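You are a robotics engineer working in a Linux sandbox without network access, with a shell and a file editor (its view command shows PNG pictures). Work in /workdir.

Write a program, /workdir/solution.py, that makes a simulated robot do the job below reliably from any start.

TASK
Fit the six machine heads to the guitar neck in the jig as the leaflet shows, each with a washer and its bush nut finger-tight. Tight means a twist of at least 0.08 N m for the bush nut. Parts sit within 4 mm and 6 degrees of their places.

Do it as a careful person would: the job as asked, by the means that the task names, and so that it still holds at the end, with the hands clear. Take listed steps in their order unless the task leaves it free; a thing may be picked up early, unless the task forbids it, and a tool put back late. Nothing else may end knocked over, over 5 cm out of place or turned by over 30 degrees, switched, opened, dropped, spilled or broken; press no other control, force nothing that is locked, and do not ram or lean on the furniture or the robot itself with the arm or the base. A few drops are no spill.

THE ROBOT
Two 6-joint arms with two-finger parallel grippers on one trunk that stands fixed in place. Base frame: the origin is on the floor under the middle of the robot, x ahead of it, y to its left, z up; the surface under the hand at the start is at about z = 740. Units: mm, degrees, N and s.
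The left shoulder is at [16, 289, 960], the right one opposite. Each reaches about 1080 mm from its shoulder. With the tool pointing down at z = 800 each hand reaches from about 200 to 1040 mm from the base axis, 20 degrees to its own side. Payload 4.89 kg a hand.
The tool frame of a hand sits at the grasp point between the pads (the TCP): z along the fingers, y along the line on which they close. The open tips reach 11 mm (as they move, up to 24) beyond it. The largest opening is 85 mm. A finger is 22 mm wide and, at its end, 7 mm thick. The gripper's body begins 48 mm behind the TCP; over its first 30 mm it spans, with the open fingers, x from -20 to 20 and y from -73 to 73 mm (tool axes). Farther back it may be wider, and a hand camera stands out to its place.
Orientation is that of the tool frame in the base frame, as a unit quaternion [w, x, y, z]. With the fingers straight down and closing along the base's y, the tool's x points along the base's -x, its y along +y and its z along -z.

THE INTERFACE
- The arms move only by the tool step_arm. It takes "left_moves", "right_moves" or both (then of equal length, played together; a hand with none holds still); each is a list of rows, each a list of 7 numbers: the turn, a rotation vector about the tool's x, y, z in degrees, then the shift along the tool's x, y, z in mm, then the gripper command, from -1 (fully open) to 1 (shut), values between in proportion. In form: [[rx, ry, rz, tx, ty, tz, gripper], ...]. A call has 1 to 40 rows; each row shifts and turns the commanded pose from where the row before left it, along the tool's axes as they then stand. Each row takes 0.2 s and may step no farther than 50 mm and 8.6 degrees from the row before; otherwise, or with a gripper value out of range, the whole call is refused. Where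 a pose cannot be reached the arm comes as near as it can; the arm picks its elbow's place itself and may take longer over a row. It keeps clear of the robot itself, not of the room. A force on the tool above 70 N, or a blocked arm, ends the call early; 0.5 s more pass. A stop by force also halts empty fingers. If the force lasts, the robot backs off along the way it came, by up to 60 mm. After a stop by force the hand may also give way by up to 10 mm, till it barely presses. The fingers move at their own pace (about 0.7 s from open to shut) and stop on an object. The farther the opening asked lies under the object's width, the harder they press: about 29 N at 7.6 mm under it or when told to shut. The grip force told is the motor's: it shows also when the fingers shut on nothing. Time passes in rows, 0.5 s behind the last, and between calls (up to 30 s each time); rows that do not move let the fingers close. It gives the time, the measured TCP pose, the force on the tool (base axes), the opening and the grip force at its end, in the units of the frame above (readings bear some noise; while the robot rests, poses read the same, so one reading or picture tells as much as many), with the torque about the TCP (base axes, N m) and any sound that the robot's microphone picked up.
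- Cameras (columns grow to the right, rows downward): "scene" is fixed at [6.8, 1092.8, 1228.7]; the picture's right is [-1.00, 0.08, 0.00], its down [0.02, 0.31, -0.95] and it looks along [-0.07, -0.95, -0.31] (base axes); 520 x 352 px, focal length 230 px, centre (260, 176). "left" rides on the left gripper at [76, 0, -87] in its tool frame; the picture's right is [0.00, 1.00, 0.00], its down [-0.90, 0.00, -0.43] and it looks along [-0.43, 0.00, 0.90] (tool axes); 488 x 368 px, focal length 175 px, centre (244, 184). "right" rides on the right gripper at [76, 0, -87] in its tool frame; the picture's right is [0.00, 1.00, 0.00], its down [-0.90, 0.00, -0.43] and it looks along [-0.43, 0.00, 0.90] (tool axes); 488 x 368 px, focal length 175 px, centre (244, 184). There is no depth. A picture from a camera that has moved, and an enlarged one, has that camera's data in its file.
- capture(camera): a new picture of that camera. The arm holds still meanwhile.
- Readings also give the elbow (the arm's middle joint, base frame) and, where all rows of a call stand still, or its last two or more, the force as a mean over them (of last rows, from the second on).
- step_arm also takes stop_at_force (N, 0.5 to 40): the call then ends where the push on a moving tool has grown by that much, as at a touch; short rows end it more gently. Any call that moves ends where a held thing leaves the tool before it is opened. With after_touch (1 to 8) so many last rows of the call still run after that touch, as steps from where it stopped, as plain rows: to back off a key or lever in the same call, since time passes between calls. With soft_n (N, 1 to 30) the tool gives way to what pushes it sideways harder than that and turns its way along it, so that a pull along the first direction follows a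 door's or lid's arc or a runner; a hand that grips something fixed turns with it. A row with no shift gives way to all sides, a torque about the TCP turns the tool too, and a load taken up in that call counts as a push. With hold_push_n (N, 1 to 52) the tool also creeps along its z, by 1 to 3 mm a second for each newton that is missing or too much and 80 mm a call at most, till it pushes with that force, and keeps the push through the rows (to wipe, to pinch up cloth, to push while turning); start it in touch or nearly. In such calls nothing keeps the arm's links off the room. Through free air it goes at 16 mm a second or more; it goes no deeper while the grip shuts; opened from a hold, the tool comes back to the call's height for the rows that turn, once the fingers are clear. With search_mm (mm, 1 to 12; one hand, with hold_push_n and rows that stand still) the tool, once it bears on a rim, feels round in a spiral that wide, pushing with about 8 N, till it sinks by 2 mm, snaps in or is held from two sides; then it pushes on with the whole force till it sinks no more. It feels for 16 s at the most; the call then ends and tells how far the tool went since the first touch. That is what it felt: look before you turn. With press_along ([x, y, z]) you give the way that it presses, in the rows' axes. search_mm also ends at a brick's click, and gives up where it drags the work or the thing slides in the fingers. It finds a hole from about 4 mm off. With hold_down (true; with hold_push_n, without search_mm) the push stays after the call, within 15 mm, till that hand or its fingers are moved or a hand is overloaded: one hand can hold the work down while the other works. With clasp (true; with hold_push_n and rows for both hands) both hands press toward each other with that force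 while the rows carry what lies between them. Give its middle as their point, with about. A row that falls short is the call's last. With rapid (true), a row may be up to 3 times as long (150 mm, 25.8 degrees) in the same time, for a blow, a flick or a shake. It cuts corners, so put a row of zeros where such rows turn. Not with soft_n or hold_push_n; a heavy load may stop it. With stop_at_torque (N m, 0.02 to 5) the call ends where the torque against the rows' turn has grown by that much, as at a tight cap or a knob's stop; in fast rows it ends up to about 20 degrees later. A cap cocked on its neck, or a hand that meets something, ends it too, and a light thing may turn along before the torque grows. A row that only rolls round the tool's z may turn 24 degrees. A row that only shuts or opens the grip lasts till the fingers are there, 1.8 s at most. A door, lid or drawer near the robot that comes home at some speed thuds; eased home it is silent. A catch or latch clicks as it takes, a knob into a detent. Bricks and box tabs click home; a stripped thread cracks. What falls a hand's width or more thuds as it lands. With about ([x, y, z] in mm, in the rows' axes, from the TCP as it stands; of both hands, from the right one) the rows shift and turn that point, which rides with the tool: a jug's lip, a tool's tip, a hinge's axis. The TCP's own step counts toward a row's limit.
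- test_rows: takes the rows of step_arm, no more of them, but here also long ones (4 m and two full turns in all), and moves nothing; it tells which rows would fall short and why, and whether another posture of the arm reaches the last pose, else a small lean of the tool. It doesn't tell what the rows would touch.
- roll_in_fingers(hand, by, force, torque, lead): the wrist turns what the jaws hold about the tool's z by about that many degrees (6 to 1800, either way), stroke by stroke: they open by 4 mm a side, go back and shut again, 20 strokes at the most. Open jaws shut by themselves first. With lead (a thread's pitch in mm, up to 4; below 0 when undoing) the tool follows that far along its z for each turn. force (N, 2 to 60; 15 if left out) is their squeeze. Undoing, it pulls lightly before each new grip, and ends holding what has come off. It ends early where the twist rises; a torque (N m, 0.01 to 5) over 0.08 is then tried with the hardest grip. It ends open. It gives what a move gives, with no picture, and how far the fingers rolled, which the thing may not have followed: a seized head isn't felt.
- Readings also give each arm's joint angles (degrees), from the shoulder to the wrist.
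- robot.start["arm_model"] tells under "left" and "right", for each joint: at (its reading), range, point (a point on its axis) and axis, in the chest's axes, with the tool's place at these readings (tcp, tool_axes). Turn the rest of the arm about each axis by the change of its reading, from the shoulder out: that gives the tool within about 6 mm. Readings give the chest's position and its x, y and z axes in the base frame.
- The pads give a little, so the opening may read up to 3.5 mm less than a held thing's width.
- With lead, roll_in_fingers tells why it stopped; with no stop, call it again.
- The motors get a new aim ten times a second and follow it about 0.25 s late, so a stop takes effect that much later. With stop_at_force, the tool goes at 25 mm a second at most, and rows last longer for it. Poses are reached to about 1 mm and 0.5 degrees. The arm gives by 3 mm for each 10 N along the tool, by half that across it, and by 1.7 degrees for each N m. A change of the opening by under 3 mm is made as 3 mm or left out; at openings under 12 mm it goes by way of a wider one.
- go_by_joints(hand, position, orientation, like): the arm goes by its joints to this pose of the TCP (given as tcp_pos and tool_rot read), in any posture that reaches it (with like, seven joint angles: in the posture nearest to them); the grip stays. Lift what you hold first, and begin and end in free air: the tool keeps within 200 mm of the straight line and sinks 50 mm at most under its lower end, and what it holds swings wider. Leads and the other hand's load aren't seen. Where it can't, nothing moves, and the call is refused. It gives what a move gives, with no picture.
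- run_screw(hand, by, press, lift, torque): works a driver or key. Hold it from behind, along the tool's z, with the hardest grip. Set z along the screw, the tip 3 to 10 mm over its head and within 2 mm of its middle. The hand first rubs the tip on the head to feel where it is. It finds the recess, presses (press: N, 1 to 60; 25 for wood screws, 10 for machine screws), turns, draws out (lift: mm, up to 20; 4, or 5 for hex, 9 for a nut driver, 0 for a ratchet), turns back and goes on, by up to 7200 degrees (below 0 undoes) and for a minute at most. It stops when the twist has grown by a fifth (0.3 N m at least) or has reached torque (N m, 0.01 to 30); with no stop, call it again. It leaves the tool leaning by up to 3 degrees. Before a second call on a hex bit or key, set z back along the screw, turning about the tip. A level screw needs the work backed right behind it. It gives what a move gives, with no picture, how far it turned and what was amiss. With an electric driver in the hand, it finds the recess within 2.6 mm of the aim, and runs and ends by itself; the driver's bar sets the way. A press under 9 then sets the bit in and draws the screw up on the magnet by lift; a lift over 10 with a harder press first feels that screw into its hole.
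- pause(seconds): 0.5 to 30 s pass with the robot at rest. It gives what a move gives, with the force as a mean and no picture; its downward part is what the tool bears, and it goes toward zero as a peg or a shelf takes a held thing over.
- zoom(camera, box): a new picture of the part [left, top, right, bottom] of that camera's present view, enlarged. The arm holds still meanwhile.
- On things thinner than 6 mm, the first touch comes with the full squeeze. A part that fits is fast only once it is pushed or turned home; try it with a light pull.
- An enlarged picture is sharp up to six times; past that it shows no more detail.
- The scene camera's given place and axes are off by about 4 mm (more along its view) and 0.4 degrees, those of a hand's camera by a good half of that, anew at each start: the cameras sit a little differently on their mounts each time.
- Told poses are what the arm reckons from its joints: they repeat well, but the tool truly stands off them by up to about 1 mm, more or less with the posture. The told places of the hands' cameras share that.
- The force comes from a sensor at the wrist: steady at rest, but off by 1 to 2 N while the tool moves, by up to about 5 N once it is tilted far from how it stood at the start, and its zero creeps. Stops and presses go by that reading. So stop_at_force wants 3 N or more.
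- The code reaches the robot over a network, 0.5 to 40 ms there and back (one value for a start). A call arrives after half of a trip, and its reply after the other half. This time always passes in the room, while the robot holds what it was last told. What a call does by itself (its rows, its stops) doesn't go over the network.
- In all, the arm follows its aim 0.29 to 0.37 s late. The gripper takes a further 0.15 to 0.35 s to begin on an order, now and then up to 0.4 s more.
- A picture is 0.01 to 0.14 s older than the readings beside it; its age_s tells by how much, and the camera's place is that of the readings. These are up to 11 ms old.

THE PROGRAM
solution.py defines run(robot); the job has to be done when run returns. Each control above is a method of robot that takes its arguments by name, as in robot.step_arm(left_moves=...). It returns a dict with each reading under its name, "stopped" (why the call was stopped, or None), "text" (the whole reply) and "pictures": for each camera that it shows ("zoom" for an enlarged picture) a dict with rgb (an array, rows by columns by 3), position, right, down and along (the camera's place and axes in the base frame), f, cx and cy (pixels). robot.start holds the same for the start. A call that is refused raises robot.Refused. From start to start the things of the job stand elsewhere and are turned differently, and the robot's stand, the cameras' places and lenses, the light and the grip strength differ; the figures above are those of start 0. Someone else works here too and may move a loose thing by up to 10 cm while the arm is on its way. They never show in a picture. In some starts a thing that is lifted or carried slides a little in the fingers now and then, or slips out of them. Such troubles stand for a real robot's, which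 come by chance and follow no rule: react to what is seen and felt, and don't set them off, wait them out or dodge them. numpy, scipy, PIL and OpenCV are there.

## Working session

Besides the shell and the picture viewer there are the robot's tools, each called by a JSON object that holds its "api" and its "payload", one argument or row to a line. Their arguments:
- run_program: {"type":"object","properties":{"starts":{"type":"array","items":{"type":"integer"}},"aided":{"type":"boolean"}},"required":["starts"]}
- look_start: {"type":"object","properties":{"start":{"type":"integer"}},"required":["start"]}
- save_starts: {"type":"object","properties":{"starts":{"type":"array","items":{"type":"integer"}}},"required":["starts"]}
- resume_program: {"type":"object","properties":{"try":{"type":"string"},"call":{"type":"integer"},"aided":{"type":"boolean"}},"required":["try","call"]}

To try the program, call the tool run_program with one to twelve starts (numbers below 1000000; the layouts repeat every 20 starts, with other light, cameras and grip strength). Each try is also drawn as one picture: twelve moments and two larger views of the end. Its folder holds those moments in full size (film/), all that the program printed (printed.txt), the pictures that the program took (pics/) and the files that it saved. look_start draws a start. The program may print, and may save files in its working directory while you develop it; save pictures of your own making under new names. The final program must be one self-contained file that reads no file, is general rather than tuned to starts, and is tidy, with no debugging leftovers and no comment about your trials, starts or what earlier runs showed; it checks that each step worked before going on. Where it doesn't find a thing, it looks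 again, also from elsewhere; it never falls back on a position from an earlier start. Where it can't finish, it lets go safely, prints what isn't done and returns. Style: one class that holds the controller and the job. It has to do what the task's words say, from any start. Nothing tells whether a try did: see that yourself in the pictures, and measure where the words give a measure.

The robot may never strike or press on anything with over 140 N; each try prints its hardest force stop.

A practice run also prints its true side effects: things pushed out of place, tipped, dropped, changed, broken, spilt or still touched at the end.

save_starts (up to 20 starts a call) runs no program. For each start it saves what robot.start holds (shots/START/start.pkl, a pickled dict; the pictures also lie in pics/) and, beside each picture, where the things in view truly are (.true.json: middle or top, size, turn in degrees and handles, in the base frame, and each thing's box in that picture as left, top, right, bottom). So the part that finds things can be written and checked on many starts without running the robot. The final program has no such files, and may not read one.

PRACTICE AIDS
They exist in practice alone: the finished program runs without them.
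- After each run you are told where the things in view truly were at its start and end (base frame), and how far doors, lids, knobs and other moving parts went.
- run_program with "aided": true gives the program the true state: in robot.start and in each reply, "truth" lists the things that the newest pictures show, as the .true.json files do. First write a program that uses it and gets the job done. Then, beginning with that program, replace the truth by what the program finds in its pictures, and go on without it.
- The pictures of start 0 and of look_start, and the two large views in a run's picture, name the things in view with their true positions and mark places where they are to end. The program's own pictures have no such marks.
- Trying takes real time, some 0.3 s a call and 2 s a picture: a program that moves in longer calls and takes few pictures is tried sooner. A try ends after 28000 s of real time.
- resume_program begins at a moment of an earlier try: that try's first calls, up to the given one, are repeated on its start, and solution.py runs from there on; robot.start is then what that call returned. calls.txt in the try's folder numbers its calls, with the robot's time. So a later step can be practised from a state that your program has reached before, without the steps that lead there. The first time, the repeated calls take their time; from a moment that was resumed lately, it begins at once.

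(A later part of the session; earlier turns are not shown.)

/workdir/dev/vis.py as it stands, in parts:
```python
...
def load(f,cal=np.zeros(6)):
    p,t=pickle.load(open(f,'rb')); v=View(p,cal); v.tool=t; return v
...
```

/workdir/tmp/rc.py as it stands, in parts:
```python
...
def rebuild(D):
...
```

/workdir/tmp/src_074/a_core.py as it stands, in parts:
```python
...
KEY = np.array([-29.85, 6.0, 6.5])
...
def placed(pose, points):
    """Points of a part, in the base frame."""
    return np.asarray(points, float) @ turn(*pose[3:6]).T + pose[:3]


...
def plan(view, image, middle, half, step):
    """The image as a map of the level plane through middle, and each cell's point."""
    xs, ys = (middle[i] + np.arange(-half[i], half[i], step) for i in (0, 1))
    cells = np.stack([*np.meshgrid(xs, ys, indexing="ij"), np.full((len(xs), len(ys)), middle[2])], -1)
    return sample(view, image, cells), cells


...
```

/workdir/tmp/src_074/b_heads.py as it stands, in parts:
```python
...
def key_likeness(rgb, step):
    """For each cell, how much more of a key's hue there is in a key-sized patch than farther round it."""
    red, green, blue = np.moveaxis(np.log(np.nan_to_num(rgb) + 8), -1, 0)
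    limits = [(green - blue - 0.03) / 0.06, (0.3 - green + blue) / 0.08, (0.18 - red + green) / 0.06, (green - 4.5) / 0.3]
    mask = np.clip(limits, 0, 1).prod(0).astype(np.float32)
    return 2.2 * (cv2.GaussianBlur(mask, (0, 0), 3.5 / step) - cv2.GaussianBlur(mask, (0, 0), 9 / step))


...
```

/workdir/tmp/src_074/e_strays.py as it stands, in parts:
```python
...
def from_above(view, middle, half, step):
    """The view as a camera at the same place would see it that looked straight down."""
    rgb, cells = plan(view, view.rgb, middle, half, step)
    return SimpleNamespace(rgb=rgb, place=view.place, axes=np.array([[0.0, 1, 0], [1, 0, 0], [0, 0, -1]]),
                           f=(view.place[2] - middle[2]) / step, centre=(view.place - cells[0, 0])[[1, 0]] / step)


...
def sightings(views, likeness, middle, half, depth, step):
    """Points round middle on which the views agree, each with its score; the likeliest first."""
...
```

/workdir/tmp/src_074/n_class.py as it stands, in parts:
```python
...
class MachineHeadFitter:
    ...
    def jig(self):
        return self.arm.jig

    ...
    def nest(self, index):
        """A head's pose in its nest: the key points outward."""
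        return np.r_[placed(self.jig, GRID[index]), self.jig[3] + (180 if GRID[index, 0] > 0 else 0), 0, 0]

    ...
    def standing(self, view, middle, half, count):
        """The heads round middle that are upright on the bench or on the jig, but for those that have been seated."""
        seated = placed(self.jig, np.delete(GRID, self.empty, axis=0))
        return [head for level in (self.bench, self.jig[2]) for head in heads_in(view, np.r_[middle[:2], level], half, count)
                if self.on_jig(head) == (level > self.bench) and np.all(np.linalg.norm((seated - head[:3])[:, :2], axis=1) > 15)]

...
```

```bash
cd /workdir && sed -n 860,1168p src/n_class.py; cat tmp/rc.py; cat tmp/t4.py
```

```text
            for point in likely(seen, 0.4)[:3]:
                close = self.sight(LIKENESS[kind.name], point, 0, (20, 20))
                NOTE("close", [(round(float(score), 2), (point - self.jig[:3]).round(1)) for score, point in close][:3])
                for stray in likely(close, 0.43):
                    self.astray = stray
                    return ground, stray
        return None

    def lower(self, place, yaw, opening, depth):
        """Lowers the fingertips toward place, and up to depth beyond it. True if they touched something."""
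        self.arm.opening = opening
        self.travel(place + [0, 0, 14], self.heading(place) + wrap(yaw - self.heading(place), 180), rest=0)
        self.align(np.zeros(3), place + [0, 0, 14])
        return self.press(14 + depth, 4)

    def drag(self, top, by, offset, yaw, force, slack=4):
        """Presses the shut fingertips on a thing's top and draws it along."""
        if not self.lower(top + offset, yaw, 0.0, slack) or self.tool()[0][2] > top[2] + slack:
            NOTE("touch", self.tool()[0] - top - offset)
            raise Mishap("the fingers did not land at the height expected")
        self.step([STILL], hold_push_n=force)
        self.shift(by, pace=5, hold_push_n=force)
        self.shift([0, 0, 8], pace=4)

    def widen_gap(self, ground, stray, least):
        """Draws the peg board back if it stands less than least from the jig, level with a fallen part. True if it did."""
        along = within(ground.rack, stray)[1]
        gap = -JIG_EDGE - within(self.jig, placed(ground.rack, (RACK_HALF[0], along, 0)))[0]
        if gap >= least:
            return False
        lanes = [placed(ground.rack, (0, y, 0)) for y in range(-84, 85, 42)]
        spot = min((lane for lane in lanes if np.linalg.norm(lane - stray) > 21), key=lambda lane: np.linalg.norm(lane - stray))
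        self.drag(spot, (gap - least - 8) * way(self.jig[3]), np.zeros(3), ground.rack[3] + 90, 10)
        return True

    def tip_board(self, ground, washer):
        """Lifts the peg board and tilts it, so that a washer slides off between the pegs onto the open bench."""
        rack, (across, along) = ground.rack, within(ground.rack, washer)
        downhill = way_off_board(across, along)
        middle = placed(rack, (0, 0 if abs(along) > 30 else along - np.copysign(30, along), -RACK_HEIGHT))
        if self.widen_gap(ground, middle + 40 * way(rack[3]), 22):
            return
        if not self.lower(middle, rack[3] + 90, 70.0, 12) or self.tool()[0][2] > middle[2] - 5:
            raise Mishap("the fingers did not get down beside the peg board")
        self.shift([0, 0, 3])
        if abs(self.grip(0.0) - 2 * RACK_HALF[0]) > 4:
            raise Mishap("the peg board was not gripped")
        brink = placed(rack, (0, RACK_HALF[1], -RACK_HEIGHT) if downhill == 90 else
                       (RACK_HALF[0] * way(downhill)[0], along, -RACK_HEIGHT))
        spot = open_bench(ground, -142 - 22 * way(downhill)[0], 35)
        point, axes = self.in_hand(brink), self.tool()[1]

        def tilted(lean):
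            return turn(self.jig[3] + downhill, lean) @ turn(-rack[3] - downhill) @ axes

        NOTE("tipping", downhill, across, along, self.reading("gripper_width"))
        self.poise(point, brink + [0, 0, 28], axes, pace=6)
        self.poise(point, spot + [0, 0, 28], tilted(0))
        self.astray = spot
        for lean in (24, 28, 31, 34, 38, 45):
            self.poise(point, spot + [0, 0, 7], tilted(lean), pace=6)
        self.poise(point, spot + [0, 0, 28], tilted(0))
        self.poise(point, brink + [0, 0, 28], axes)
        self.poise(point, brink + [0, 0, 4], axes, pace=6)
        self.press(8, 4)
        self.grip(70.0)

    def see_flat(self, guess, reach):
        """From straight above: the middle of a flat washer's top, or None."""
        view = self.look_down(guess, self.clear, 40 + 3 * reach)
        washer, met = best_place(view, WASHER.outline, guess, (reach, reach, 0), 0.4)
        NOTE("flat", washer[:3] - self.jig[:3], washer[:3] - guess, met)
        if met < 0.55:
            return None
        self.astray = washer[:3]
        return washer[:3]

    def slide(self, level, washer, by, offset, yaw):
        """Draws a flat washer along. The middle of its top, or None if it is no longer seen on that level."""
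        NOTE("slide", by, offset, yaw)
        self.drag(washer, by, offset, yaw, 10 if level else 18)
        return self.see_flat(washer + 0.85 * by, 4 + 0.2 * np.linalg.norm(by))

    def slide_out(self, ground, level, washer, edge, yaw):
        """Draws a washer along its level until it juts 5 mm over an edge that faces yaw. The middle of its top."""
        for _ in range(20):
            beyond, aside = within(np.r_[edge, yaw], washer)
            short = 5 - WASHER.radii[1] - beyond
            if short > 20 or abs(aside) > (4 if level else 10):
                washer = self.slide(level, washer, *next_slide(ground, level, washer, (edge - 16 * way(yaw))[None]))
            elif short > 0.7:
                by = (short - 2 if short > 6 else short + 0.5) * way(yaw) - (aside if level else 0) * way(yaw + 90)
                washer = self.slide(level, washer, by, np.zeros(3), yaw)
            else:
                return washer
            if washer is None:
                break
        raise Mishap("the washer could not be slid to an edge")

    def slide_off(self, ground, level, washer):
        """Draws a washer over the edge of its level."""
        for _ in range(5):
            washer = self.slide(level, washer, *next_slide(ground, level, washer, landings(ground, level)))
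            if washer is None or lookup(ground, ground.floor, washer) < level:
                return

    def feel_edge(self, place, yaw):
        """Where the shut fingers meet an edge that faces yaw near place."""
        self.arm.opening = 0.0
        self.travel(place + 19 * way(yaw) - [0, 0, 4], wrap(yaw, 180))
        if self.shift(-16 * way(yaw), pace=0.7, stop_at_force=3):
            raise Mishap("the edge was not felt")
        self.step([STILL] * 2)
        edge = place + (within(np.r_[place, yaw], self.tool()[0])[0] - 11) * way(yaw)
        self.shift(4 * way(yaw))
        return edge

    def front_spot(self, ground, near):
        """The nearest free place along the bench's front edge that the lying hand reaches."""
        self.travel(np.r_[near[:2], self.clear], 0)
        for y in sorted(range(50, 251, 25), key=lambda y: abs(y - near[1])):
            spot = placed(self.jig, (FRONT, y - self.jig[1], -JIG_HEIGHT))
            if under_fingers(ground, spot + [16, 0, 0], 0, margin=8) > 0:
                continue
            rows = self.rows_through([(spot + [-30, 0, 60], DOWN)] + [
                (spot + [-30, aside, rise], lying(AT_FRONT)) for aside, rise in ((0, 60), (15, 0), (-15, 0))])
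            reply = self.robot.test_rows(**{self.arm.name + "_moves": [[*map(float, row), 0.7] for row in rows]})
            if "short" not in reply["text"]:
                return spot
        raise RuntimeError("the bench's edge is out of reach")

    def take_by_faces(self, ground, level, washer):
        """Slides a washer part way over the headstock's end or the bench's edge and takes it there. Its place in the hand."""
        if level:
            spot, yaw, wrist, point = placed(self.jig, (0, NOSE, FACE)), self.jig[3] + 90, AT_NOSE, np.array([0, 0, 3.8])
        else:
            spot, yaw, wrist, point = self.front_spot(ground, washer), self.jig[3] + 180, AT_FRONT, np.array([-15.0, 0, -2.5])
        edge = self.feel_edge(spot, yaw)
        NOTE("edge", edge - self.jig[:3])
        washer = self.slide_out(ground, level, washer, edge, yaw)
        goal, axes = washer - 0.8 * way(wrist) + [0, 0, 1.3], lying(wrist)
        self.arm.opening = 13.0
        self.travel(goal + 25 * way(yaw) + [0, 0, 60], 0, rest=0)
        self.poise(point, goal + 12 * way(yaw) + [0, 0, 50], axes)
        self.poise(point, goal + 12 * way(yaw), axes)
        self.align(point, goal + 12 * way(yaw))
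        if self.poise(point, goal, axes, pace=2, stop_at_force=4):
            self.align(point, goal)
        NOTE("faces", self.in_base(point) - goal, self.reading("ft_force"))
        point = self.in_hand(goal) * [1, 0, 1]
        self.grip(0.0)
        self.astray = washer
        NOTE("pinched", self.reading("gripper_width"), self.reading("gripper_force"), self.reading("ft_force"))
        self.shift([0, 0, 8], pace=2)
        NOTE("lifted", self.reading("gripper_width"), self.reading("gripper_force"))
        if not self.holding():
            raise Mishap("the washer was not gripped")
        return point

    def hook(self, point, top):
        """Hangs a washer that is held by its faces over a post at the headstock's end, and presses it flat."""
        axes = lying(AT_NOSE, 65)
        self.shift([0, 0, top[2] + 40 - self.in_base(point)[2]], pace=CARRY)
        if self.tool()[1][1, 2] > 0:
            self.straighten()
        self.poise(point, top + [0, 0, 40], axes)
        self.poise(point, top + [0, 0, 4], axes, pace=8)
        for offset in [np.zeros(3), *(1.6 * way(yaw) for yaw in (90, 270, 0, 180, 45, 135, 225, 315)), np.zeros(3)]:
            self.shift([0, 0, top[2] + 4 - self.in_base(point)[2]])
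            self.align(point, top + offset + [0, 0, 4])
            self.press(8.5, 5, pace=1)
            NOTE("hook", self.in_base(point) - top, self.reading("ft_force"))
            if self.in_base(point)[2] < top[2] - 2.7:
                break
        self.astray = top
        self.grip(6.0)
        away = self.tool()[0] - self.in_base(point) - 5 * axes[:, 2]
        self.shift(away * [1, 1, 0] * 10 / np.linalg.norm(away) + [0, 0, 1], pace=3)
        self.straighten()
        self.press_flat(top)

    def press_flat(self, top):
        """Pushes down a washer that may hang aslant on a post."""
        self.arm.opening = 9.5
        self.travel(top + [0, 0, 3], 0)
        self.align(np.zeros(3), top + [0, 0, 3])
        self.press(18, 6)

    def shift_stray(self, part, offset, yaw, spot, swing=0.0):
        """Grips a part however it lies, as near to the pads' middle as there is room, and sets it down at spot."""
        if self.lower(part + offset, yaw, 18.0, 0):
            self.shift([0, 0, 1])
        aside = offset * [1, 1, 0]
        if np.linalg.norm(aside) > 7:
            self.shift(-aside / 2, pace=0.7, stop_at_force=3)
        spot = spot + (self.tool()[0] - part) * [1, 1, 0]
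        NOTE("stray reached", self.tool()[0] - part, offset)
        if self.grip(0.0) < 0.5:
            self.misses.append(self.astray)
            raise Mishap("the fingers closed on nothing")
        NOTE("stray gripped", self.reading("gripper_width"))
        self.shift([0, 0, 12], pace=4)
        self.travel(spot + [0, 0, 14], self.yaw() + swing, pace=CARRY, rest=0)
        self.press(18, 3)
        self.grip(self.reading("gripper_width") + 6)
        self.astray = spot

    def roll_over(self, nut):
        """Takes a nut by its head with a corner of the leaning pads, and sets it down turned by most of a right angle."""
        corner = np.array([-11.0, 0, 0])
        spot = nut[:3] + [0.5, 0, 0]
        self.arm.opening = 20.0
        self.travel(spot + [0, 0, 40], 0, rest=0)
        self.poise(corner, spot + [0, 0, 25], turn(0, 62) @ DOWN)
        self.poise(corner, spot + [0, 0, 4], turn(0, 62) @ DOWN)
        self.align(corner, spot + [0, 0, 4])
        self.press(7, 3, pace=0.7)
        self.shift([0, 0, 1])
        width = self.grip(0.0)
        NOTE("roll", self.in_base(corner) - spot, width)
        self.poise(corner, spot + [0, 0, 25], turn(0, 62) @ DOWN)
        self.poise(corner, spot + [0, 0, 14], turn(0, -15) @ DOWN)
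        self.press(16, 3)
        NOTE("rolled", self.in_base(corner) - spot, self.reading("gripper_width"))
        self.grip(width + 6)
        self.straighten()

    def take_nut(self, spot):
        """Stands up a nut that lies on the open bench, and takes it. Where its top is in the hand."""
        for _ in range(10):
            self.arm.opening = OPENING
            view = self.look_down(spot, spot[2] + 30, 110, ahead=40)
            flat = from_above(view, spot + [0, 0, 5], (35, 35), 0.4)
            likeness = nut_likeness(flat.rgb, 0.4)
            if likeness.max() < 0.4:
                raise Mishap("the nut was lost from sight")
            guess = spot + np.r_[np.array(np.unravel_index(likeness.argmax(), likeness.shape)) * 0.4 - 35, 0]
            fits = {rest: best_place(view, outline, guess, (4, 4, 0), 0.4, yaws) for rest, (outline, yaws) in RESTS.items()}
            rest = max(fits, key=lambda rest: fits[rest][1])
            nut = fits[rest][0]
            NOTE("rest", rest, nut - self.jig, [round(fit[1], 2) for fit in fits.values()])
            self.astray = nut[:3]
            if rest == "upright":
                return self.pick_ring(NUT, nut[:3] + [0, 0, NUT.height])
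            swing = -wrap(nut[3], 360 if rest == "on its side" else 60)
            if abs(swing) < 12 and np.linalg.norm(nut[:3] - spot) < 25:
                self.roll_over(nut)
            else:
                self.shift_stray(nut[:3], np.array([0, 0, 1.0]), nut[3], spot, swing)
        raise Mishap("the nut does not stand up")

    def recover(self, kind, bare):
        """Looks for a fallen part and takes it up. Where it is in the hand, or None if it was not taken."""
        everywhere = placed(self.jig, [(x, y, 0) for y in (0, -180, 180) for x in (-125, -15, 80)])
        for _ in range(7):
            last = everywhere[0] if self.astray is None else self.astray
            found = self.find_stray(kind, [last, *sorted(everywhere, key=lambda spot: np.linalg.norm(spot - last))], bare)
            if found is None and not self.stock:
                raise RuntimeError(f"no loose {kind.name} was found")
            if found is None:
                self.astray = None
                return None
            ground, stray = found
            level = level_under(ground, stray)
            NOTE("STRAY", kind.name, stray - self.jig[:3], level)
            across, along = within(ground.rack, stray)
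            between = across > RACK_HALF[0] - 2 and abs(along) < RACK_HALF[1] + 10 and within(self.jig, stray)[0] < 12 - JIG_EDGE
            if between and self.widen_gap(ground, stray, 30):
                continue
            for index in bare:
                if np.linalg.norm((stray - self.post(index))[:2]) < 3:
                    return self.press_flat(self.post(index))
            top = np.r_[stray[:2], self.bench + level + WASHER.height]
            top = self.see_flat(top, 3) if kind is WASHER and stray[2] < top[2] + 2 else None
            grasp = free_grasp(ground, level, stray)
            if top is not None and level in (0, JIG_HEIGHT + FACE):
                return self.take_by_faces(ground, level, top)
            if kind is WASHER and level == RACK_HEIGHT and (top is not None or grasp is None):
                self.tip_board(ground, stray)
            elif top is not None:
                self.slide_off(ground, level, top)
            elif grasp is None:
                self.misses.append(stray)
                self.drag(stray, *way_out(ground, level, stray, max(kind.height, 4)), 4, slack=9)
            else:
                spot = open_bench(ground, -115, 45)
                self.shift_stray(stray, *grasp, spot)
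                if kind is NUT:
                    return self.take_nut(spot)
                self.shift(14 * self.tool()[1][:, 1], pace=3)
        raise Mishap(f"the fallen {kind.name} could not be taken up")

    # The whole job.

    def work(self):
        steps = [("finding the jig", self.set_up), ("the machine heads", self.fit_heads), ("the neck", self.fit_neck),
                 ("the washers", self.fit_washers), ("the bush nuts", self.fit_nuts)]
        try:
            while steps:
                steps[0][1]()
                NOTE_STATE(self, steps[0][1].__name__)
                steps.pop(0)
            print("All six machine heads are fitted and their bush nuts are tight.")
        except Exception as trouble:
            print(f"Stopped: {trouble}. Not done: {', '.join(name for name, _ in steps)}.")
            with suppress(Mishap, self.robot.Refused):
                self.let_go()
        with suppress(Mishap, self.robot.Refused):
            self.park()
exec(open('/workdir/dev/off.py').read())
exec(open('/workdir/src/n_class.py').read())
def rebuild(D):
    D='/workdir/runs/'+D+'/pics/'
    def pic(n):
        j=json.load(open(D+n+'.json')); j['rgb']=cv2.imread(D+n+'.png')[...,::-1]; return j
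    class R: start={'pictures':{h:dict(f=pic('000_'+h)['f'],rgb=pic('000_'+h)['rgb']) for h in('left','right')}}
    j=MachineHeadFitter(R)
    def V(n):
        p=pic(n if '_' in n else n+'_zoom'); return mkview(p,None,j.arm.mount,j.arm.balance)
    names=sorted((os.path.basename(f)[:-4] for f in glob.glob(D+'*.png') if '000_' not in f),key=lambda n:int(n.split('_')[0]))
    for arm in (j.left,j.right):
        j.arm=arm; k=[i for i,n in enumerate(names) if n.endswith(arm.name)][-1]
        view=V(names[k]); spot=(640,40)
        blue, cells = plan(view, blueness(view.rgb), (spot[0] - 20, spot[1], BENCH + JIG_HEIGHT), (220, 350), 2.0)
        score, jig = best_matches(blue, cells, nests_pattern, (65, 80), range(-20, 21, 5))[0]
        bench = plan(view, view.rgb, placed(jig, (-115, -250, -JIG_HEIGHT)), (45, 200), 3.0)[0]
        grey = np.nanmedian(bench.reshape(-1, 3), axis=0); arm.balance=grey.mean()/grey
        arm.jig = fit(view, blueness(view.rgb), NESTS, jig, (4, 3, 2), FLAT)[0]; j.jig[2]=752
        shots=[(v,j.trace_nests(v)[0]) for v in map(V,names[k+1:k+6])]
        def residual(x): return np.concatenate([gaps(remounted(view, x[:6]), edges, x[6:]) for view, edges in shots])
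        x = solve(residual, np.r_[np.zeros(6), j.jig], [0.2] * 3 + [3] * 3 + list(FLAT), (30, 10, 3, 1, 0.5, 0.4))
        arm.mount,arm.jig=x[:6],x[6:]
    return j,V
def dump(j,f): pickle.dump({k:v for k,v in j.__dict__.items() if k not in('robot','reply')},open(f,'wb'))
exec(open('/workdir/tmp/rc.py').read())
j,V=rebuild('074_start54'); dump(j,'tmp/state54.pkl'); print(j.jig,j.arm.balance)
for names in (('053','055','057'),('126','129','131')):
    vs=[V(n) for n in names]; spot=np.r_[(vs[0].place[:2]+vs[1].place[:2])/2,767]
    print([(round(float(s),2),(p-j.jig[:3]).round(1)) for s,p in sightings(vs,key_likeness,spot,(85,110),25.5,0.59)])
    for v in vs:
        k=placed(j.jig,(54,39,10)); px=sample(v,v.rgb,k+circle(2,count=8)[:,[0,1,4]]); r,g,b=np.log(px.mean(0)+8); print(px.mean(0),px.mean(0)/j.arm.balance,g-b,r-g,g)
    ims=[np.hstack([np.clip(from_above(v,spot,(85,110),.59).rgb[...,::-1],0,255),np.dstack([np.clip(255*key_likeness(from_above(v,spot,(85,110),.59).rgb,.59),0,255)]*3)]) for v in vs]
    cv2.imwrite('tmp/k%s.png'%names[0],np.nan_to_num(np.vstack(ims)).astype(np.uint8))
j,V=rebuild('074_start58'); dump(j,'tmp/state58.pkl'); j.arm=j.left; print(j.jig)
v=V('299'); rack=rack_in(v,placed(j.jig,(-135,-10,-4)))[0]; print(rack)
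for n in ('276','299','303','305','307'):
    v=V(n); print(n,[(round(float(s),2),p[:2].round()) for s,p in rings_in(v,WASHER,np.r_[rack[:2],757.3],(90,140),8)])
    print('   ',[round(float(ring_place(v,WASHER,np.r_[p[:2],757.3],(2.5,2.5,0),[0])[1]),2) for p in placed(rack,PEGS)[:6]])
cv2.imwrite('tmp/a.png',np.hstack([cv2.imread('tmp/k053.png'),cv2.imread('tmp/k126.png')]))
```

```bash
cd /workdir && cat dev/off.py; cat src/d_neck.py src/f_ground.py | head -120; ls runs/074_start54/pics | sed -n 1,400p | tr '\n' ' ' | cut -c1-2500; cat dev/x7.py
```

```text
import sys,pickle,json,glob,os
sys.path.insert(0,'/workdir/tmp')
from mont import mont
for _f in sorted(glob.glob('/workdir/src/[a-m]_*.py')): exec(open(_f).read())
np.set_printoptions(precision=3,suppress=True,linewidth=200)
def mkview(p,tcp=None,mount=np.zeros(6),gain=1):
    U,_,Vt=np.linalg.svd(np.column_stack([p['right'],p['down'],p['along']])); A=U@Vt
    place=np.array(p['position'],float) if tcp is None else np.array(tcp)+A@CAMERA_AXES.T@CAMERA_PLACE
    return remounted(SimpleNamespace(rgb=(p['rgb']*gain).astype(np.float32),f=p['f'],centre=np.array([p['cx'],p['cy']])-0.5,told_place=place,told_axes=A),mount)
def loadv(f,mount=np.zeros(6)):
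    p,t=pickle.load(open(f,'rb')); return mkview(p,t[0],mount)
def draw(view,outline,pose,s=1,im=None,col=(0,0,255)):
    if im is None: im=cv2.resize(np.clip(view.rgb[...,::-1],0,255).astype(np.uint8),None,fx=s,fy=s,interpolation=cv2.INTER_CUBIC)
    eye=(view.place-pose[:3])@turn(*pose[3:]); facing=((eye[:2]-outline[:,:2])*outline[:,2:4]).sum(1)>0
    P=np.column_stack([outline[:,:2],np.where(facing,outline[:,4],outline[:,5])])
    for u in project(view,placed(pose,P)): cv2.circle(im,tuple(int(a) for a in ((u+.5)*s)),1 if s>1 else 0,col,-1)
    return im
def NOTE(*a): pass
def lv(f):
    d=pickle.load(open(f,'rb')); d['rgb']=(cv2.imdecode(d['rgb'],-1)*d['balance']).astype(np.float32); return SimpleNamespace(**d)
def u8(v,name=''):
    im=np.ascontiguousarray(np.clip(v.rgb[...,::-1],0,255).astype(np.uint8)); cv2.putText(im,name,(4,14),0,0.5,(0,255,255),1); return im


# The neck, from the middle of its holes on the headstock's face; +y is toward its tip.
BOARD = 10.8                # the fingerboard, above that face
FRETS = -89.0 - 628.0 * (1 - 0.5 ** (np.arange(23) / 12))
DOTS = [(0.0, (FRETS[n - 1] + FRETS[n]) / 2) for n in (3, 5, 7, 9, 15, 17, 19, 21)]
BALANCE = np.array([0.0, -247.0, BOARD])
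HEEL = np.array([0.0, -490.0, BOARD])
FINGERBOARD = np.vstack([circle(3.2, (BOARD, BOARD), 32, at) for at in DOTS]
                        + [rectangle((17.0, 1.1), (BOARD + 0.5, BOARD + 0.5), (0, y))[16:] for y in FRETS[1:]])


def fingerboard_pattern(x, y):
    """The fingerboard round its balance point."""
    y = y + BALANCE[1]
    dots = np.min([np.hypot(x, y - at[1]) for at in DOTS], axis=0) < 3.5
    frets = np.min(np.abs(y[..., None] - FRETS), axis=-1) < 1.5
    return np.where((np.abs(x) < 17) & (np.abs(y - BALANCE[1]) < 140), 2 * dots + frets, np.nan)


def fit_fingerboard(view, pose, stretch, reaches):
    """Fits the neck by the frets and dots between two stations along it."""
    outline = FINGERBOARD[(FINGERBOARD[:, 1] > stretch[0]) & (FINGERBOARD[:, 1] < stretch[1])]
    middle = np.array([0.0, np.mean(stretch), BOARD])
    local, met = fit(view, view.rgb[..., 1], outline - [0, middle[1], 0, 0, BOARD, BOARD],
                     np.r_[placed(pose, middle), pose[3:]], reaches, (0, 0, 0.02, 0, FIXED, 0.05))
    return np.r_[placed(local, -middle), local[3:]], met


# The ground that a fallen part may lie on. Levels are heights above the bench.
FRONT = -195.0              # the bench's front edge, from the jig
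JIG_EDGE, JIG_END = 64.5, 88.0
NOSE = 75.0                 # the headstock's pointed end
RACK_HALF = (30.0, 125.0)   # the peg board
RACK_HEIGHT = 8.0
PEGS = np.array([[x, y, 0.0] for x in (-17.0, 17.0) for y in range(-105, 106, 42)])
SCREWS = np.array([[x, y, 0.0] for x in (-53.3, 53.3) for y in (76.5, -236.0)])     # in the jig's top


def within(pose, points):
    """The x and y of points in a part's frame."""
    return np.moveaxis((points[..., :2] - pose[:2]) @ turn(pose[3])[:2, :2], -1, 0)


def rack_in(view, middle):
    """The peg board's pose, on its top, and how well it matches."""
    def pattern(x, y):
        edge = np.maximum(np.abs(x) - RACK_HALF[0], np.abs(y) - RACK_HALF[1])
        return np.where(edge < 8, edge < 0, np.nan)

    blue = blueness(cv2.GaussianBlur(view.rgb, (0, 0), 0.6))
    flat, cells = plan(view, np.clip(blue, 0, 0.2), middle, (150, 280), 2.0)
    score, rack = best_matches(flat, cells, pattern, (100, 140), range(-30, 31, 3))[0]
    return fit(view, blue, rectangle(RACK_HALF, (0, 0), count=24), rack, (6, 4, 2), FLAT)[0], score


def ground_map(jig, rack, rings):
    """The top of whatever stands on the bench, in cells of a millimetre; rings are washers and nuts in place."""
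    cells = np.moveaxis(np.mgrid[-230:150, -350:320], 0, -1) + jig[:2].round()
    (x, y), (across, along) = within(jig, cells), within(rack, cells)
    neck = np.abs(x) < np.interp(y, (-350, -78, -58, 63, NOSE), (25, 22, 39, 39, 0))
    floor = np.select([neck & (y < -85), neck, (np.abs(x) < JIG_EDGE) & (y < JIG_END),
                       (np.abs(across) < RACK_HALF[0]) & (np.abs(along) < RACK_HALF[1]), x > FRONT],
                      [JIG_HEIGHT + FACE + BOARD, JIG_HEIGHT + FACE, JIG_HEIGHT, RACK_HEIGHT, 0.0], -BENCH)
    beside_key = np.abs(wrap(y + KEY[1] * np.sign(x), 43))
    height = floor + 9.5 * (~neck & (np.abs(y) < 64) & (np.abs(x) < 63) & (beside_key < np.where(np.abs(x) > 48, 9, 3)))
    discs = [(at, 7.5 if within(rack, at)[0] < 0 else 6.4, 9.3 if within(jig, at)[0] < -JIG_EDGE else 5.0) for at in rings]
    discs += [(placed(rack, at), 5.5 if at[0] < 0 else 2.5, 9.3) for at in PEGS]
    discs += [(at, 3.2, 13.2) for at in placed(jig, GRID)] + [(at, 3.5, 1.5) for at in placed(jig, SCREWS)]
    for at, radius, rise in discs:
        height = np.where(np.linalg.norm(cells - at[:2], axis=-1) < radius, floor + rise, height)
    return SimpleNamespace(cells=cells, floor=floor, height=height, bench=jig[2] - JIG_HEIGHT, jig=jig, rack=rack)


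def lookup(ground, layer, points):
    index = np.clip(np.round(points[..., :2] - ground.cells[0, 0]).astype(int), 0, np.array(layer.shape) - 1)
    return layer[index[..., 0], index[..., 1]]


def by_fixture(ground, point):
    """True if point lies at a peg, post, key or screw, or inside the neck."""
    floor, height = (lookup(ground, layer, point[:2] + circle(3.5)[:, :2]) for layer in (ground.floor, ground.height))
    rise = point[2] - ground.bench
    return bool(np.any((height > floor) & (np.abs(height - rise) < 10) | (floor > rise + 10)))


def level_under(ground, part):
    """The level that a part rests on."""
    near = lookup(ground, ground.floor, part[:2] + circle(3.0)[:, :2])
    return max(near[near < part[2] - ground.bench + 2.5], default=near.min())


def under_fingers(ground, places, yaw, opening=0.0, margin=0.8):
    """The level at which the fingertips come to rest when they are lowered at these places."""
    levels = []
    for wide, thick, above in FINGER:
        half = np.array([wide, opening / 2 + thick]) + margin
        points = half * np.stack(np.meshgrid(*[np.linspace(-1, 1, 11)] * 2), -1).reshape(-1, 2)
        levels.append(lookup(ground, ground.height, places[..., None, :2] + points @ turn(yaw)[:2, :2].T).max(-1) - above)
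    return np.max(levels, axis=0)


def way(yaw):
    return turn(yaw)[:, 0]


def holds(ground, level, reach):
    """The offsets and yaws at which the shut fingertips can bear on a small part."""
    square = (ground.rack if level == RACK_HEIGHT else ground.jig)[3]
    return [(turn(yaw) @ [x, y, 0], yaw) for yaw in (square, square + 90)
            for x in np.linspace(-reach, reach, 13) for y in (0, -3, 3, -6, 6)]


def open_bench(ground, x, margin):
    """A place on the bench, margin beyond the ends of the jig and of the peg board."""
    return placed(ground.jig, (x, max(within(ground.jig, ground.rack)[1], 0) + RACK_HALF[1] + margin, -JIG_HEIGHT))


def way_off_board(across, along):
    """The direction on the peg board in which a washer has the freest run past the pegs."""
000_left.json 000_left.png 000_right.json 000_right.png 000_scene.json 000_scene.png 004_left.json 004_left.png 009_zoom.json 009_zoom.png 011_zoom.json 011_zoom.png 014_zoom.json 014_zoom.png 016_zoom.json 016_zoom.png 019_zoom.json 019_zoom.png 023_right.json 023_right.png 029_zoom.json 029_zoom.png 031_zoom.json 031_zoom.png 034_zoom.json 034_zoom.png 036_zoom.json 036_zoom.png 039_zoom.json 039_zoom.png 041_zoom.json 041_zoom.png 044_zoom.json 044_zoom.png 053_zoom.json 053_zoom.png 055_zoom.json 055_zoom.png 057_zoom.json 057_zoom.png 060_zoom.json 060_zoom.png 065_zoom.json 065_zoom.png 074_zoom.json 074_zoom.png 077_zoom.json 077_zoom.png 082_zoom.json 082_zoom.png 088_zoom.json 088_zoom.png 091_zoom.json 091_zoom.png 096_zoom.json 096_zoom.png 106_zoom.json 106_zoom.png 108_zoom.json 108_zoom.png 115_zoom.json 115_zoom.png 126_zoom.json 126_zoom.png 129_zoom.json 129_zoom.png 131_zoom.json 131_zoom.png 133_zoom.json 133_zoom.png 

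LIMIT = 210
def run(robot):
    j = Dev(robot, '/workdir/tmp/state48.pkl')
    j.arm = j.left; j.arm.opening = 12.0
    j.look(j.tool()[0], 60)
    j.let_go()
    c = np.array([513.7, 193.7, 758.6])
    j.pick_ring(WASHER, np.array([513.7, 193.7, 757.3]))
    j.shift([-6, -4, -8], pace=3); j.grip(30.0)
    j.shift([0, 0, 10]); j.step([STILL] * 3); j.look(c, 70)
    bare, tops = [0, 3], j.survey_posts()
    j.astray = c
    for _ in range(1):
        served = j.attempt(j.place_washer, bare, tops)
        for index in bare[:] if served is None else [served]:
            if j.inspect(index)[1] is not None:
                bare.remove(index); j.astray = None; NOTE('PLACED', index)
        if not bare: break
```

View /workdir/tmp/a.png

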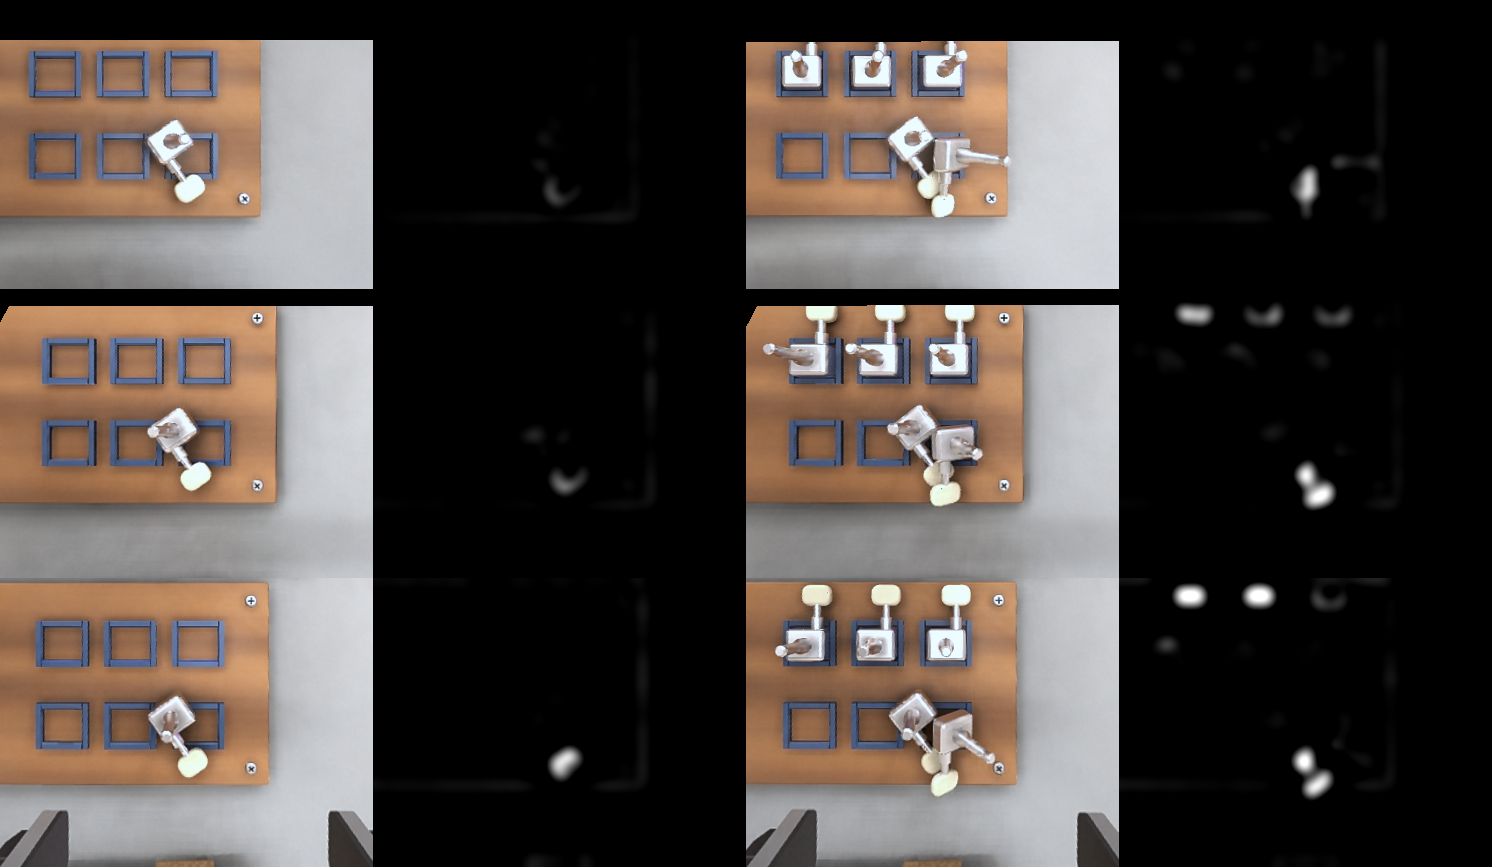

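```bash
cd /workdir && cat > tmp/t5.py <<'EOF'
exec(open('/workdir/tmp/rc.py').read())
def kl(rgb, step, balance):
    rgb=np.nan_to_num(rgb)
    red, green, blue = np.moveaxis(np.log(rgb + 8), -1, 0)
    hue = [(green - blue - 0.03) / 0.06, (0.3 - green + blue) / 0.08, (0.18 - red + green) / 0.06, (green - 4.5) / 0.3]
    _, green, blue = np.moveaxis(rgb / balance, -1, 0)
    glare = [(green - 245) / 5, (green - blue - 5) / 8]
    mask = np.maximum(*(np.clip(limits, 0, 1).prod(0) for limits in (hue, glare))).astype(np.float32)
    return 2.2 * (cv2.GaussianBlur(mask, (0, 0), 3.5 / step) - cv2.GaussianBlur(mask, (0, 0), 9 / step))
j,V=rebuild('074_start54')
L=lambda rgb,step: kl(rgb,step,j.arm.balance)
for names in (('053','055','057'),('126','129','131')):
    vs=[V(n) for n in names]; spot=np.r_[(vs[0].place[:2]+vs[1].place[:2])/2,767]
    print([(round(float(s),2),(p-j.jig[:3]).round(1)) for s,p in sightings(vs,L,spot,(85,110),25.5,0.59)])
    print('standing',[[(h-j.jig).round(1) for h in j.standing(v,spot,(85,110),8)] for v in vs])
    ims=[np.hstack([np.clip(from_above(v,spot,(85,110),.59).rgb[...,::-1],0,255),np.dstack([np.clip(255*L(from_above(v,spot,(85,110),.59).rgb,.59),0,255)]*3)]) for v in vs]
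    cv2.imwrite('tmp/k%s.png'%names[0],np.nan_to_num(np.vstack(ims)).astype(np.uint8))
cv2.imwrite('tmp/a.png',np.hstack([cv2.imread('tmp/k053.png'),cv2.imread('tmp/k126.png')]))
EOF
time python tmp/t5.py; ls runs | tail -40 | tr '\n' ' '; cat runs/074_start52/calls.txt | sed -n 1,130p | cut -c1-100 | grep -n zoom | tail -8
```

```text
[(1.22, array([47. , 38.5,  7.5]))]
standing [[], [array([ 18.1,  26.7,   0. , 215.4,   0. ,  -0. ])], [array([ 19.7,  27. ,   0. , 216.1,   0. ,  -0. ])]]
[(1.03, array([45. , 34.9, 11.2])), (0.84, array([55.4, 43. , 16.7])), (0.78, array([-56.1,   5.4,   3.7])), (0.77, array([-56.2, -38.6,   1.7])), (0.65, array([-57. ,  51.1,  -2.5]))]
standing [[], [array([ 26.7,  43.2,   0. , 186.3,   0. ,  -0. ])], [array([-26.2,   0.4,  -0. ,   0.1,   0. ,  -0. ]), array([-26.2, -42.4,   0. ,  -0.2,   0. ,  -0. ]), array([-26.3,  43.3,  -0. ,  -0.8,   0. ,  -0. ])]]
057_start14 058_start13 059_start12 060_start12 061_start36 061_start37 061_start38 061_start39 062_start12 063_start12 064_start10 065_start40 065_start41 065_start42 065_start43 065_start56 066_start56 067_start56 068_start44 068_start45 069_start46 069_start47 069_start48 069_start49 069_start50 069_start51 070_start48 071_start48 072_start48 073_start48 074_start52 074_start53 074_start54 074_start55 074_start57 074_start58 074_start59 074_start60 074_start68 074_start76 113:113 203.5 s zoom
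115:115 205.2 s zoom
117:117 208.0 s zoom
119:119 209.7 s zoom
123:123 215.6 s zoom
126:126 223.6 s zoom
128:128 226.3 s zoom
130:130 229.4 s zoom
real	0m7.503s
user	0m7.450s
sys	0m0.217s
```

View /workdir/tmp/a.png

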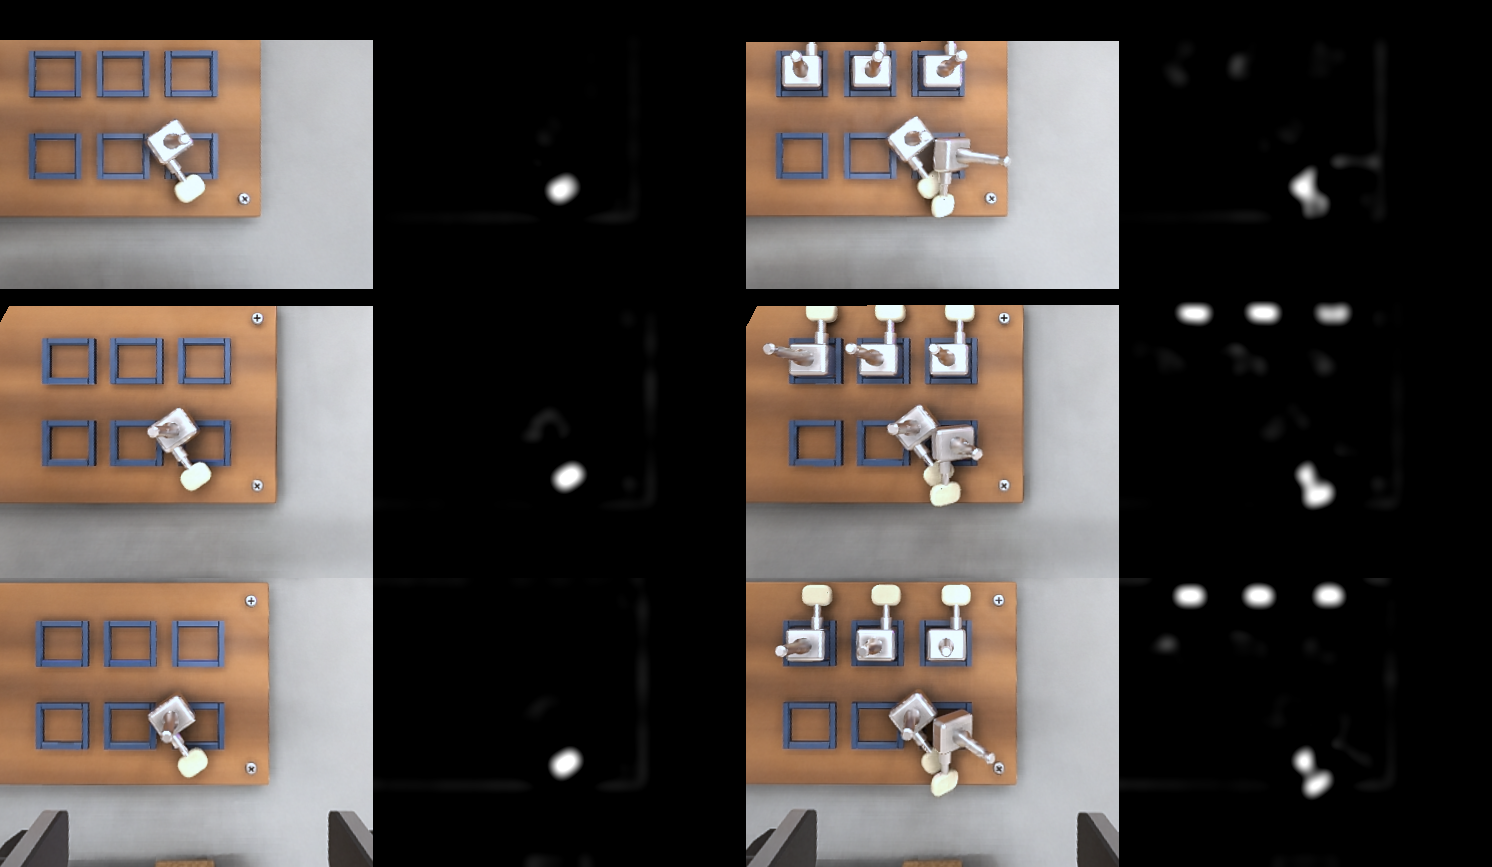

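```bash
cd /workdir && cat > tmp/t6.py <<'EOF'
exec(open('/workdir/tmp/t5.py').read().split("j,V=")[0])
ims=[]
for D in sys.argv[2:]:
    j,V=rebuild(D)
    names=sorted((os.path.basename(f)[:-4] for f in glob.glob('runs/'+D+'/pics/*_zoom.png')),key=lambda n:int(n.split('_')[0]))
    for n in names:
        if int(n.split('_')[0])<60: continue
        js=json.load(open('runs/'+D+'/pics/'+n+'.json'))
        p=np.array(js['position'])-j.jig[:3]
        if abs(p[0]+30)<6 and abs(p[1])<6 and js['f']<500: break
    else:
        print(D,'none'); continue
    best=None
    for arm in (j.right,):
        j.arm=arm; v=V(n)
        fa=from_above(v,j.jig[:3]+[0,0,6.5],(85,110),.59)
        m=kl(fa.rgb,.59,arm.balance); m0=key_likeness(fa.rgb,.59)
        cells=plan(v,v.rgb,j.jig[:3]+[0,0,6.5],(85,110),.59)[1]
        keys=np.array([placed(j.nest(i),KEY) for i in range(6)])
        d=np.linalg.norm(cells[...,None,:2]-keys[:,:2],axis=-1)
        print(D,n,arm.balance.round(2),'old',np.array([m0[d[...,i]<3].max() for i in range(6)]).round(2),'new',np.array([m[d[...,i]<3].max() for i in range(6)]).round(2),'false %.2f %.2f'%(m0[d.min(-1)>12].max(),m[d.min(-1)>12].max()),flush=True)
        ims.append(np.nan_to_num(np.hstack([np.clip(fa.rgb[...,::-1],0,255),np.dstack([np.clip(255*m,0,255)]*3)])).astype(np.uint8))
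while len(ims)%2: ims.append(ims[0]*0)
cv2.imwrite(sys.argv[1],np.vstack([np.hstack(ims[i:i+2]) for i in range(0,len(ims),2)]))
EOF
(python tmp/t6.py tmp/a.png 069_start46 069_start47 069_start48 069_start49 069_start50 069_start51 074_start52 074_start53 & python tmp/t6.py tmp/b.png 074_start55 074_start57 074_start58 074_start59 074_start60 074_start68 074_start76; wait)
```

```text
069_start46 129_zoom [1.03 0.98 0.99] old [1.25 1.25 1.26 1.25 1.26 1.27] new [1.25 1.25 1.26 1.25 1.26 1.27] false 0.13 0.13
074_start55 247_zoom [1.02 0.98 1.  ] old [1.21 1.21 1.23 1.26 1.26 1.26] new [1.21 1.21 1.23 1.26 1.26 1.26] false 0.32 0.32
069_start47 127_zoom [1.   0.99 1.01] old [1.25 1.26 1.26 1.01 1.27 1.27] new [1.25 1.26 1.26 1.22 1.27 1.27] false 0.12 0.12
074_start57 137_zoom [1.01 0.99 1.  ] old [1.24 1.25 1.25 1.12 1.27 1.27] new [1.24 1.25 1.25 1.26 1.27 1.27] false 0.14 0.14
074_start58 251_zoom [1.03 0.99 0.98] old [1.1  1.1  1.09 0.16 1.19 1.18] new [1.1  1.1  1.09 0.18 1.19 1.18] false 0.42 0.42
069_start48 138_zoom [0.99 0.99 1.03] old [1.22 1.23 1.24 1.24 1.26 1.26] new [1.22 1.23 1.24 1.25 1.26 1.26] false 0.12 0.12
069_start49 167_zoom [1.   1.   1.01] old [1.22 1.22 1.21 0.11 0.4  1.25] new [1.22 1.22 1.21 0.15 0.98 1.25] false 0.29 0.29
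074_start59 142_zoom [0.97 1.   1.03] old [1.25 1.24 1.25 1.25 1.27 1.27] new [1.25 1.24 1.25 1.25 1.27 1.27] false 0.21 0.21
069_start50 149_zoom [0.96 1.   1.04] old [1.22 1.23 1.25 0.16 1.02 1.27] new [1.22 1.23 1.25 0.37 1.27 1.27] false 0.22 0.22
074_start60 173_zoom [0.98 1.   1.01] old [1.25 1.26 1.27 0.13 1.19 1.27] new [1.25 1.26 1.27 0.13 1.19 1.27] false 0.14 0.14
074_start68 142_zoom [0.95 1.   1.05] old [1.18 1.19 1.16 0.14 1.18 1.19] new [1.18 1.19 1.16 0.14 1.18 1.19] false 0.48 0.48
069_start51 131_zoom [1.03 0.99 0.98] old [1.28 1.28 1.29 1.26 1.28 1.28] new [1.28 1.28 1.29 1.26 1.28 1.28] false 0.12 0.12
074_start52 127_zoom [0.95 0.98 1.08] old [1.23 1.24 1.24 0.9  1.26 1.26] new [1.23 1.24 1.24 1.24 1.26 1.26] false 0.15 0.55
074_start76 151_zoom [0.98 0.99 1.03] old [1.21 1.22 1.23 1.24 1.26 1.26] new [1.21 1.22 1.23 1.25 1.26 1.26] false 0.26 0.26
074_start53 131_zoom [0.96 0.98 1.07] old [1.23 1.24 1.24 0.47 1.25 1.26] new [1.23 1.24 1.24 1.22 1.25 1.26] false 0.17 0.25
```

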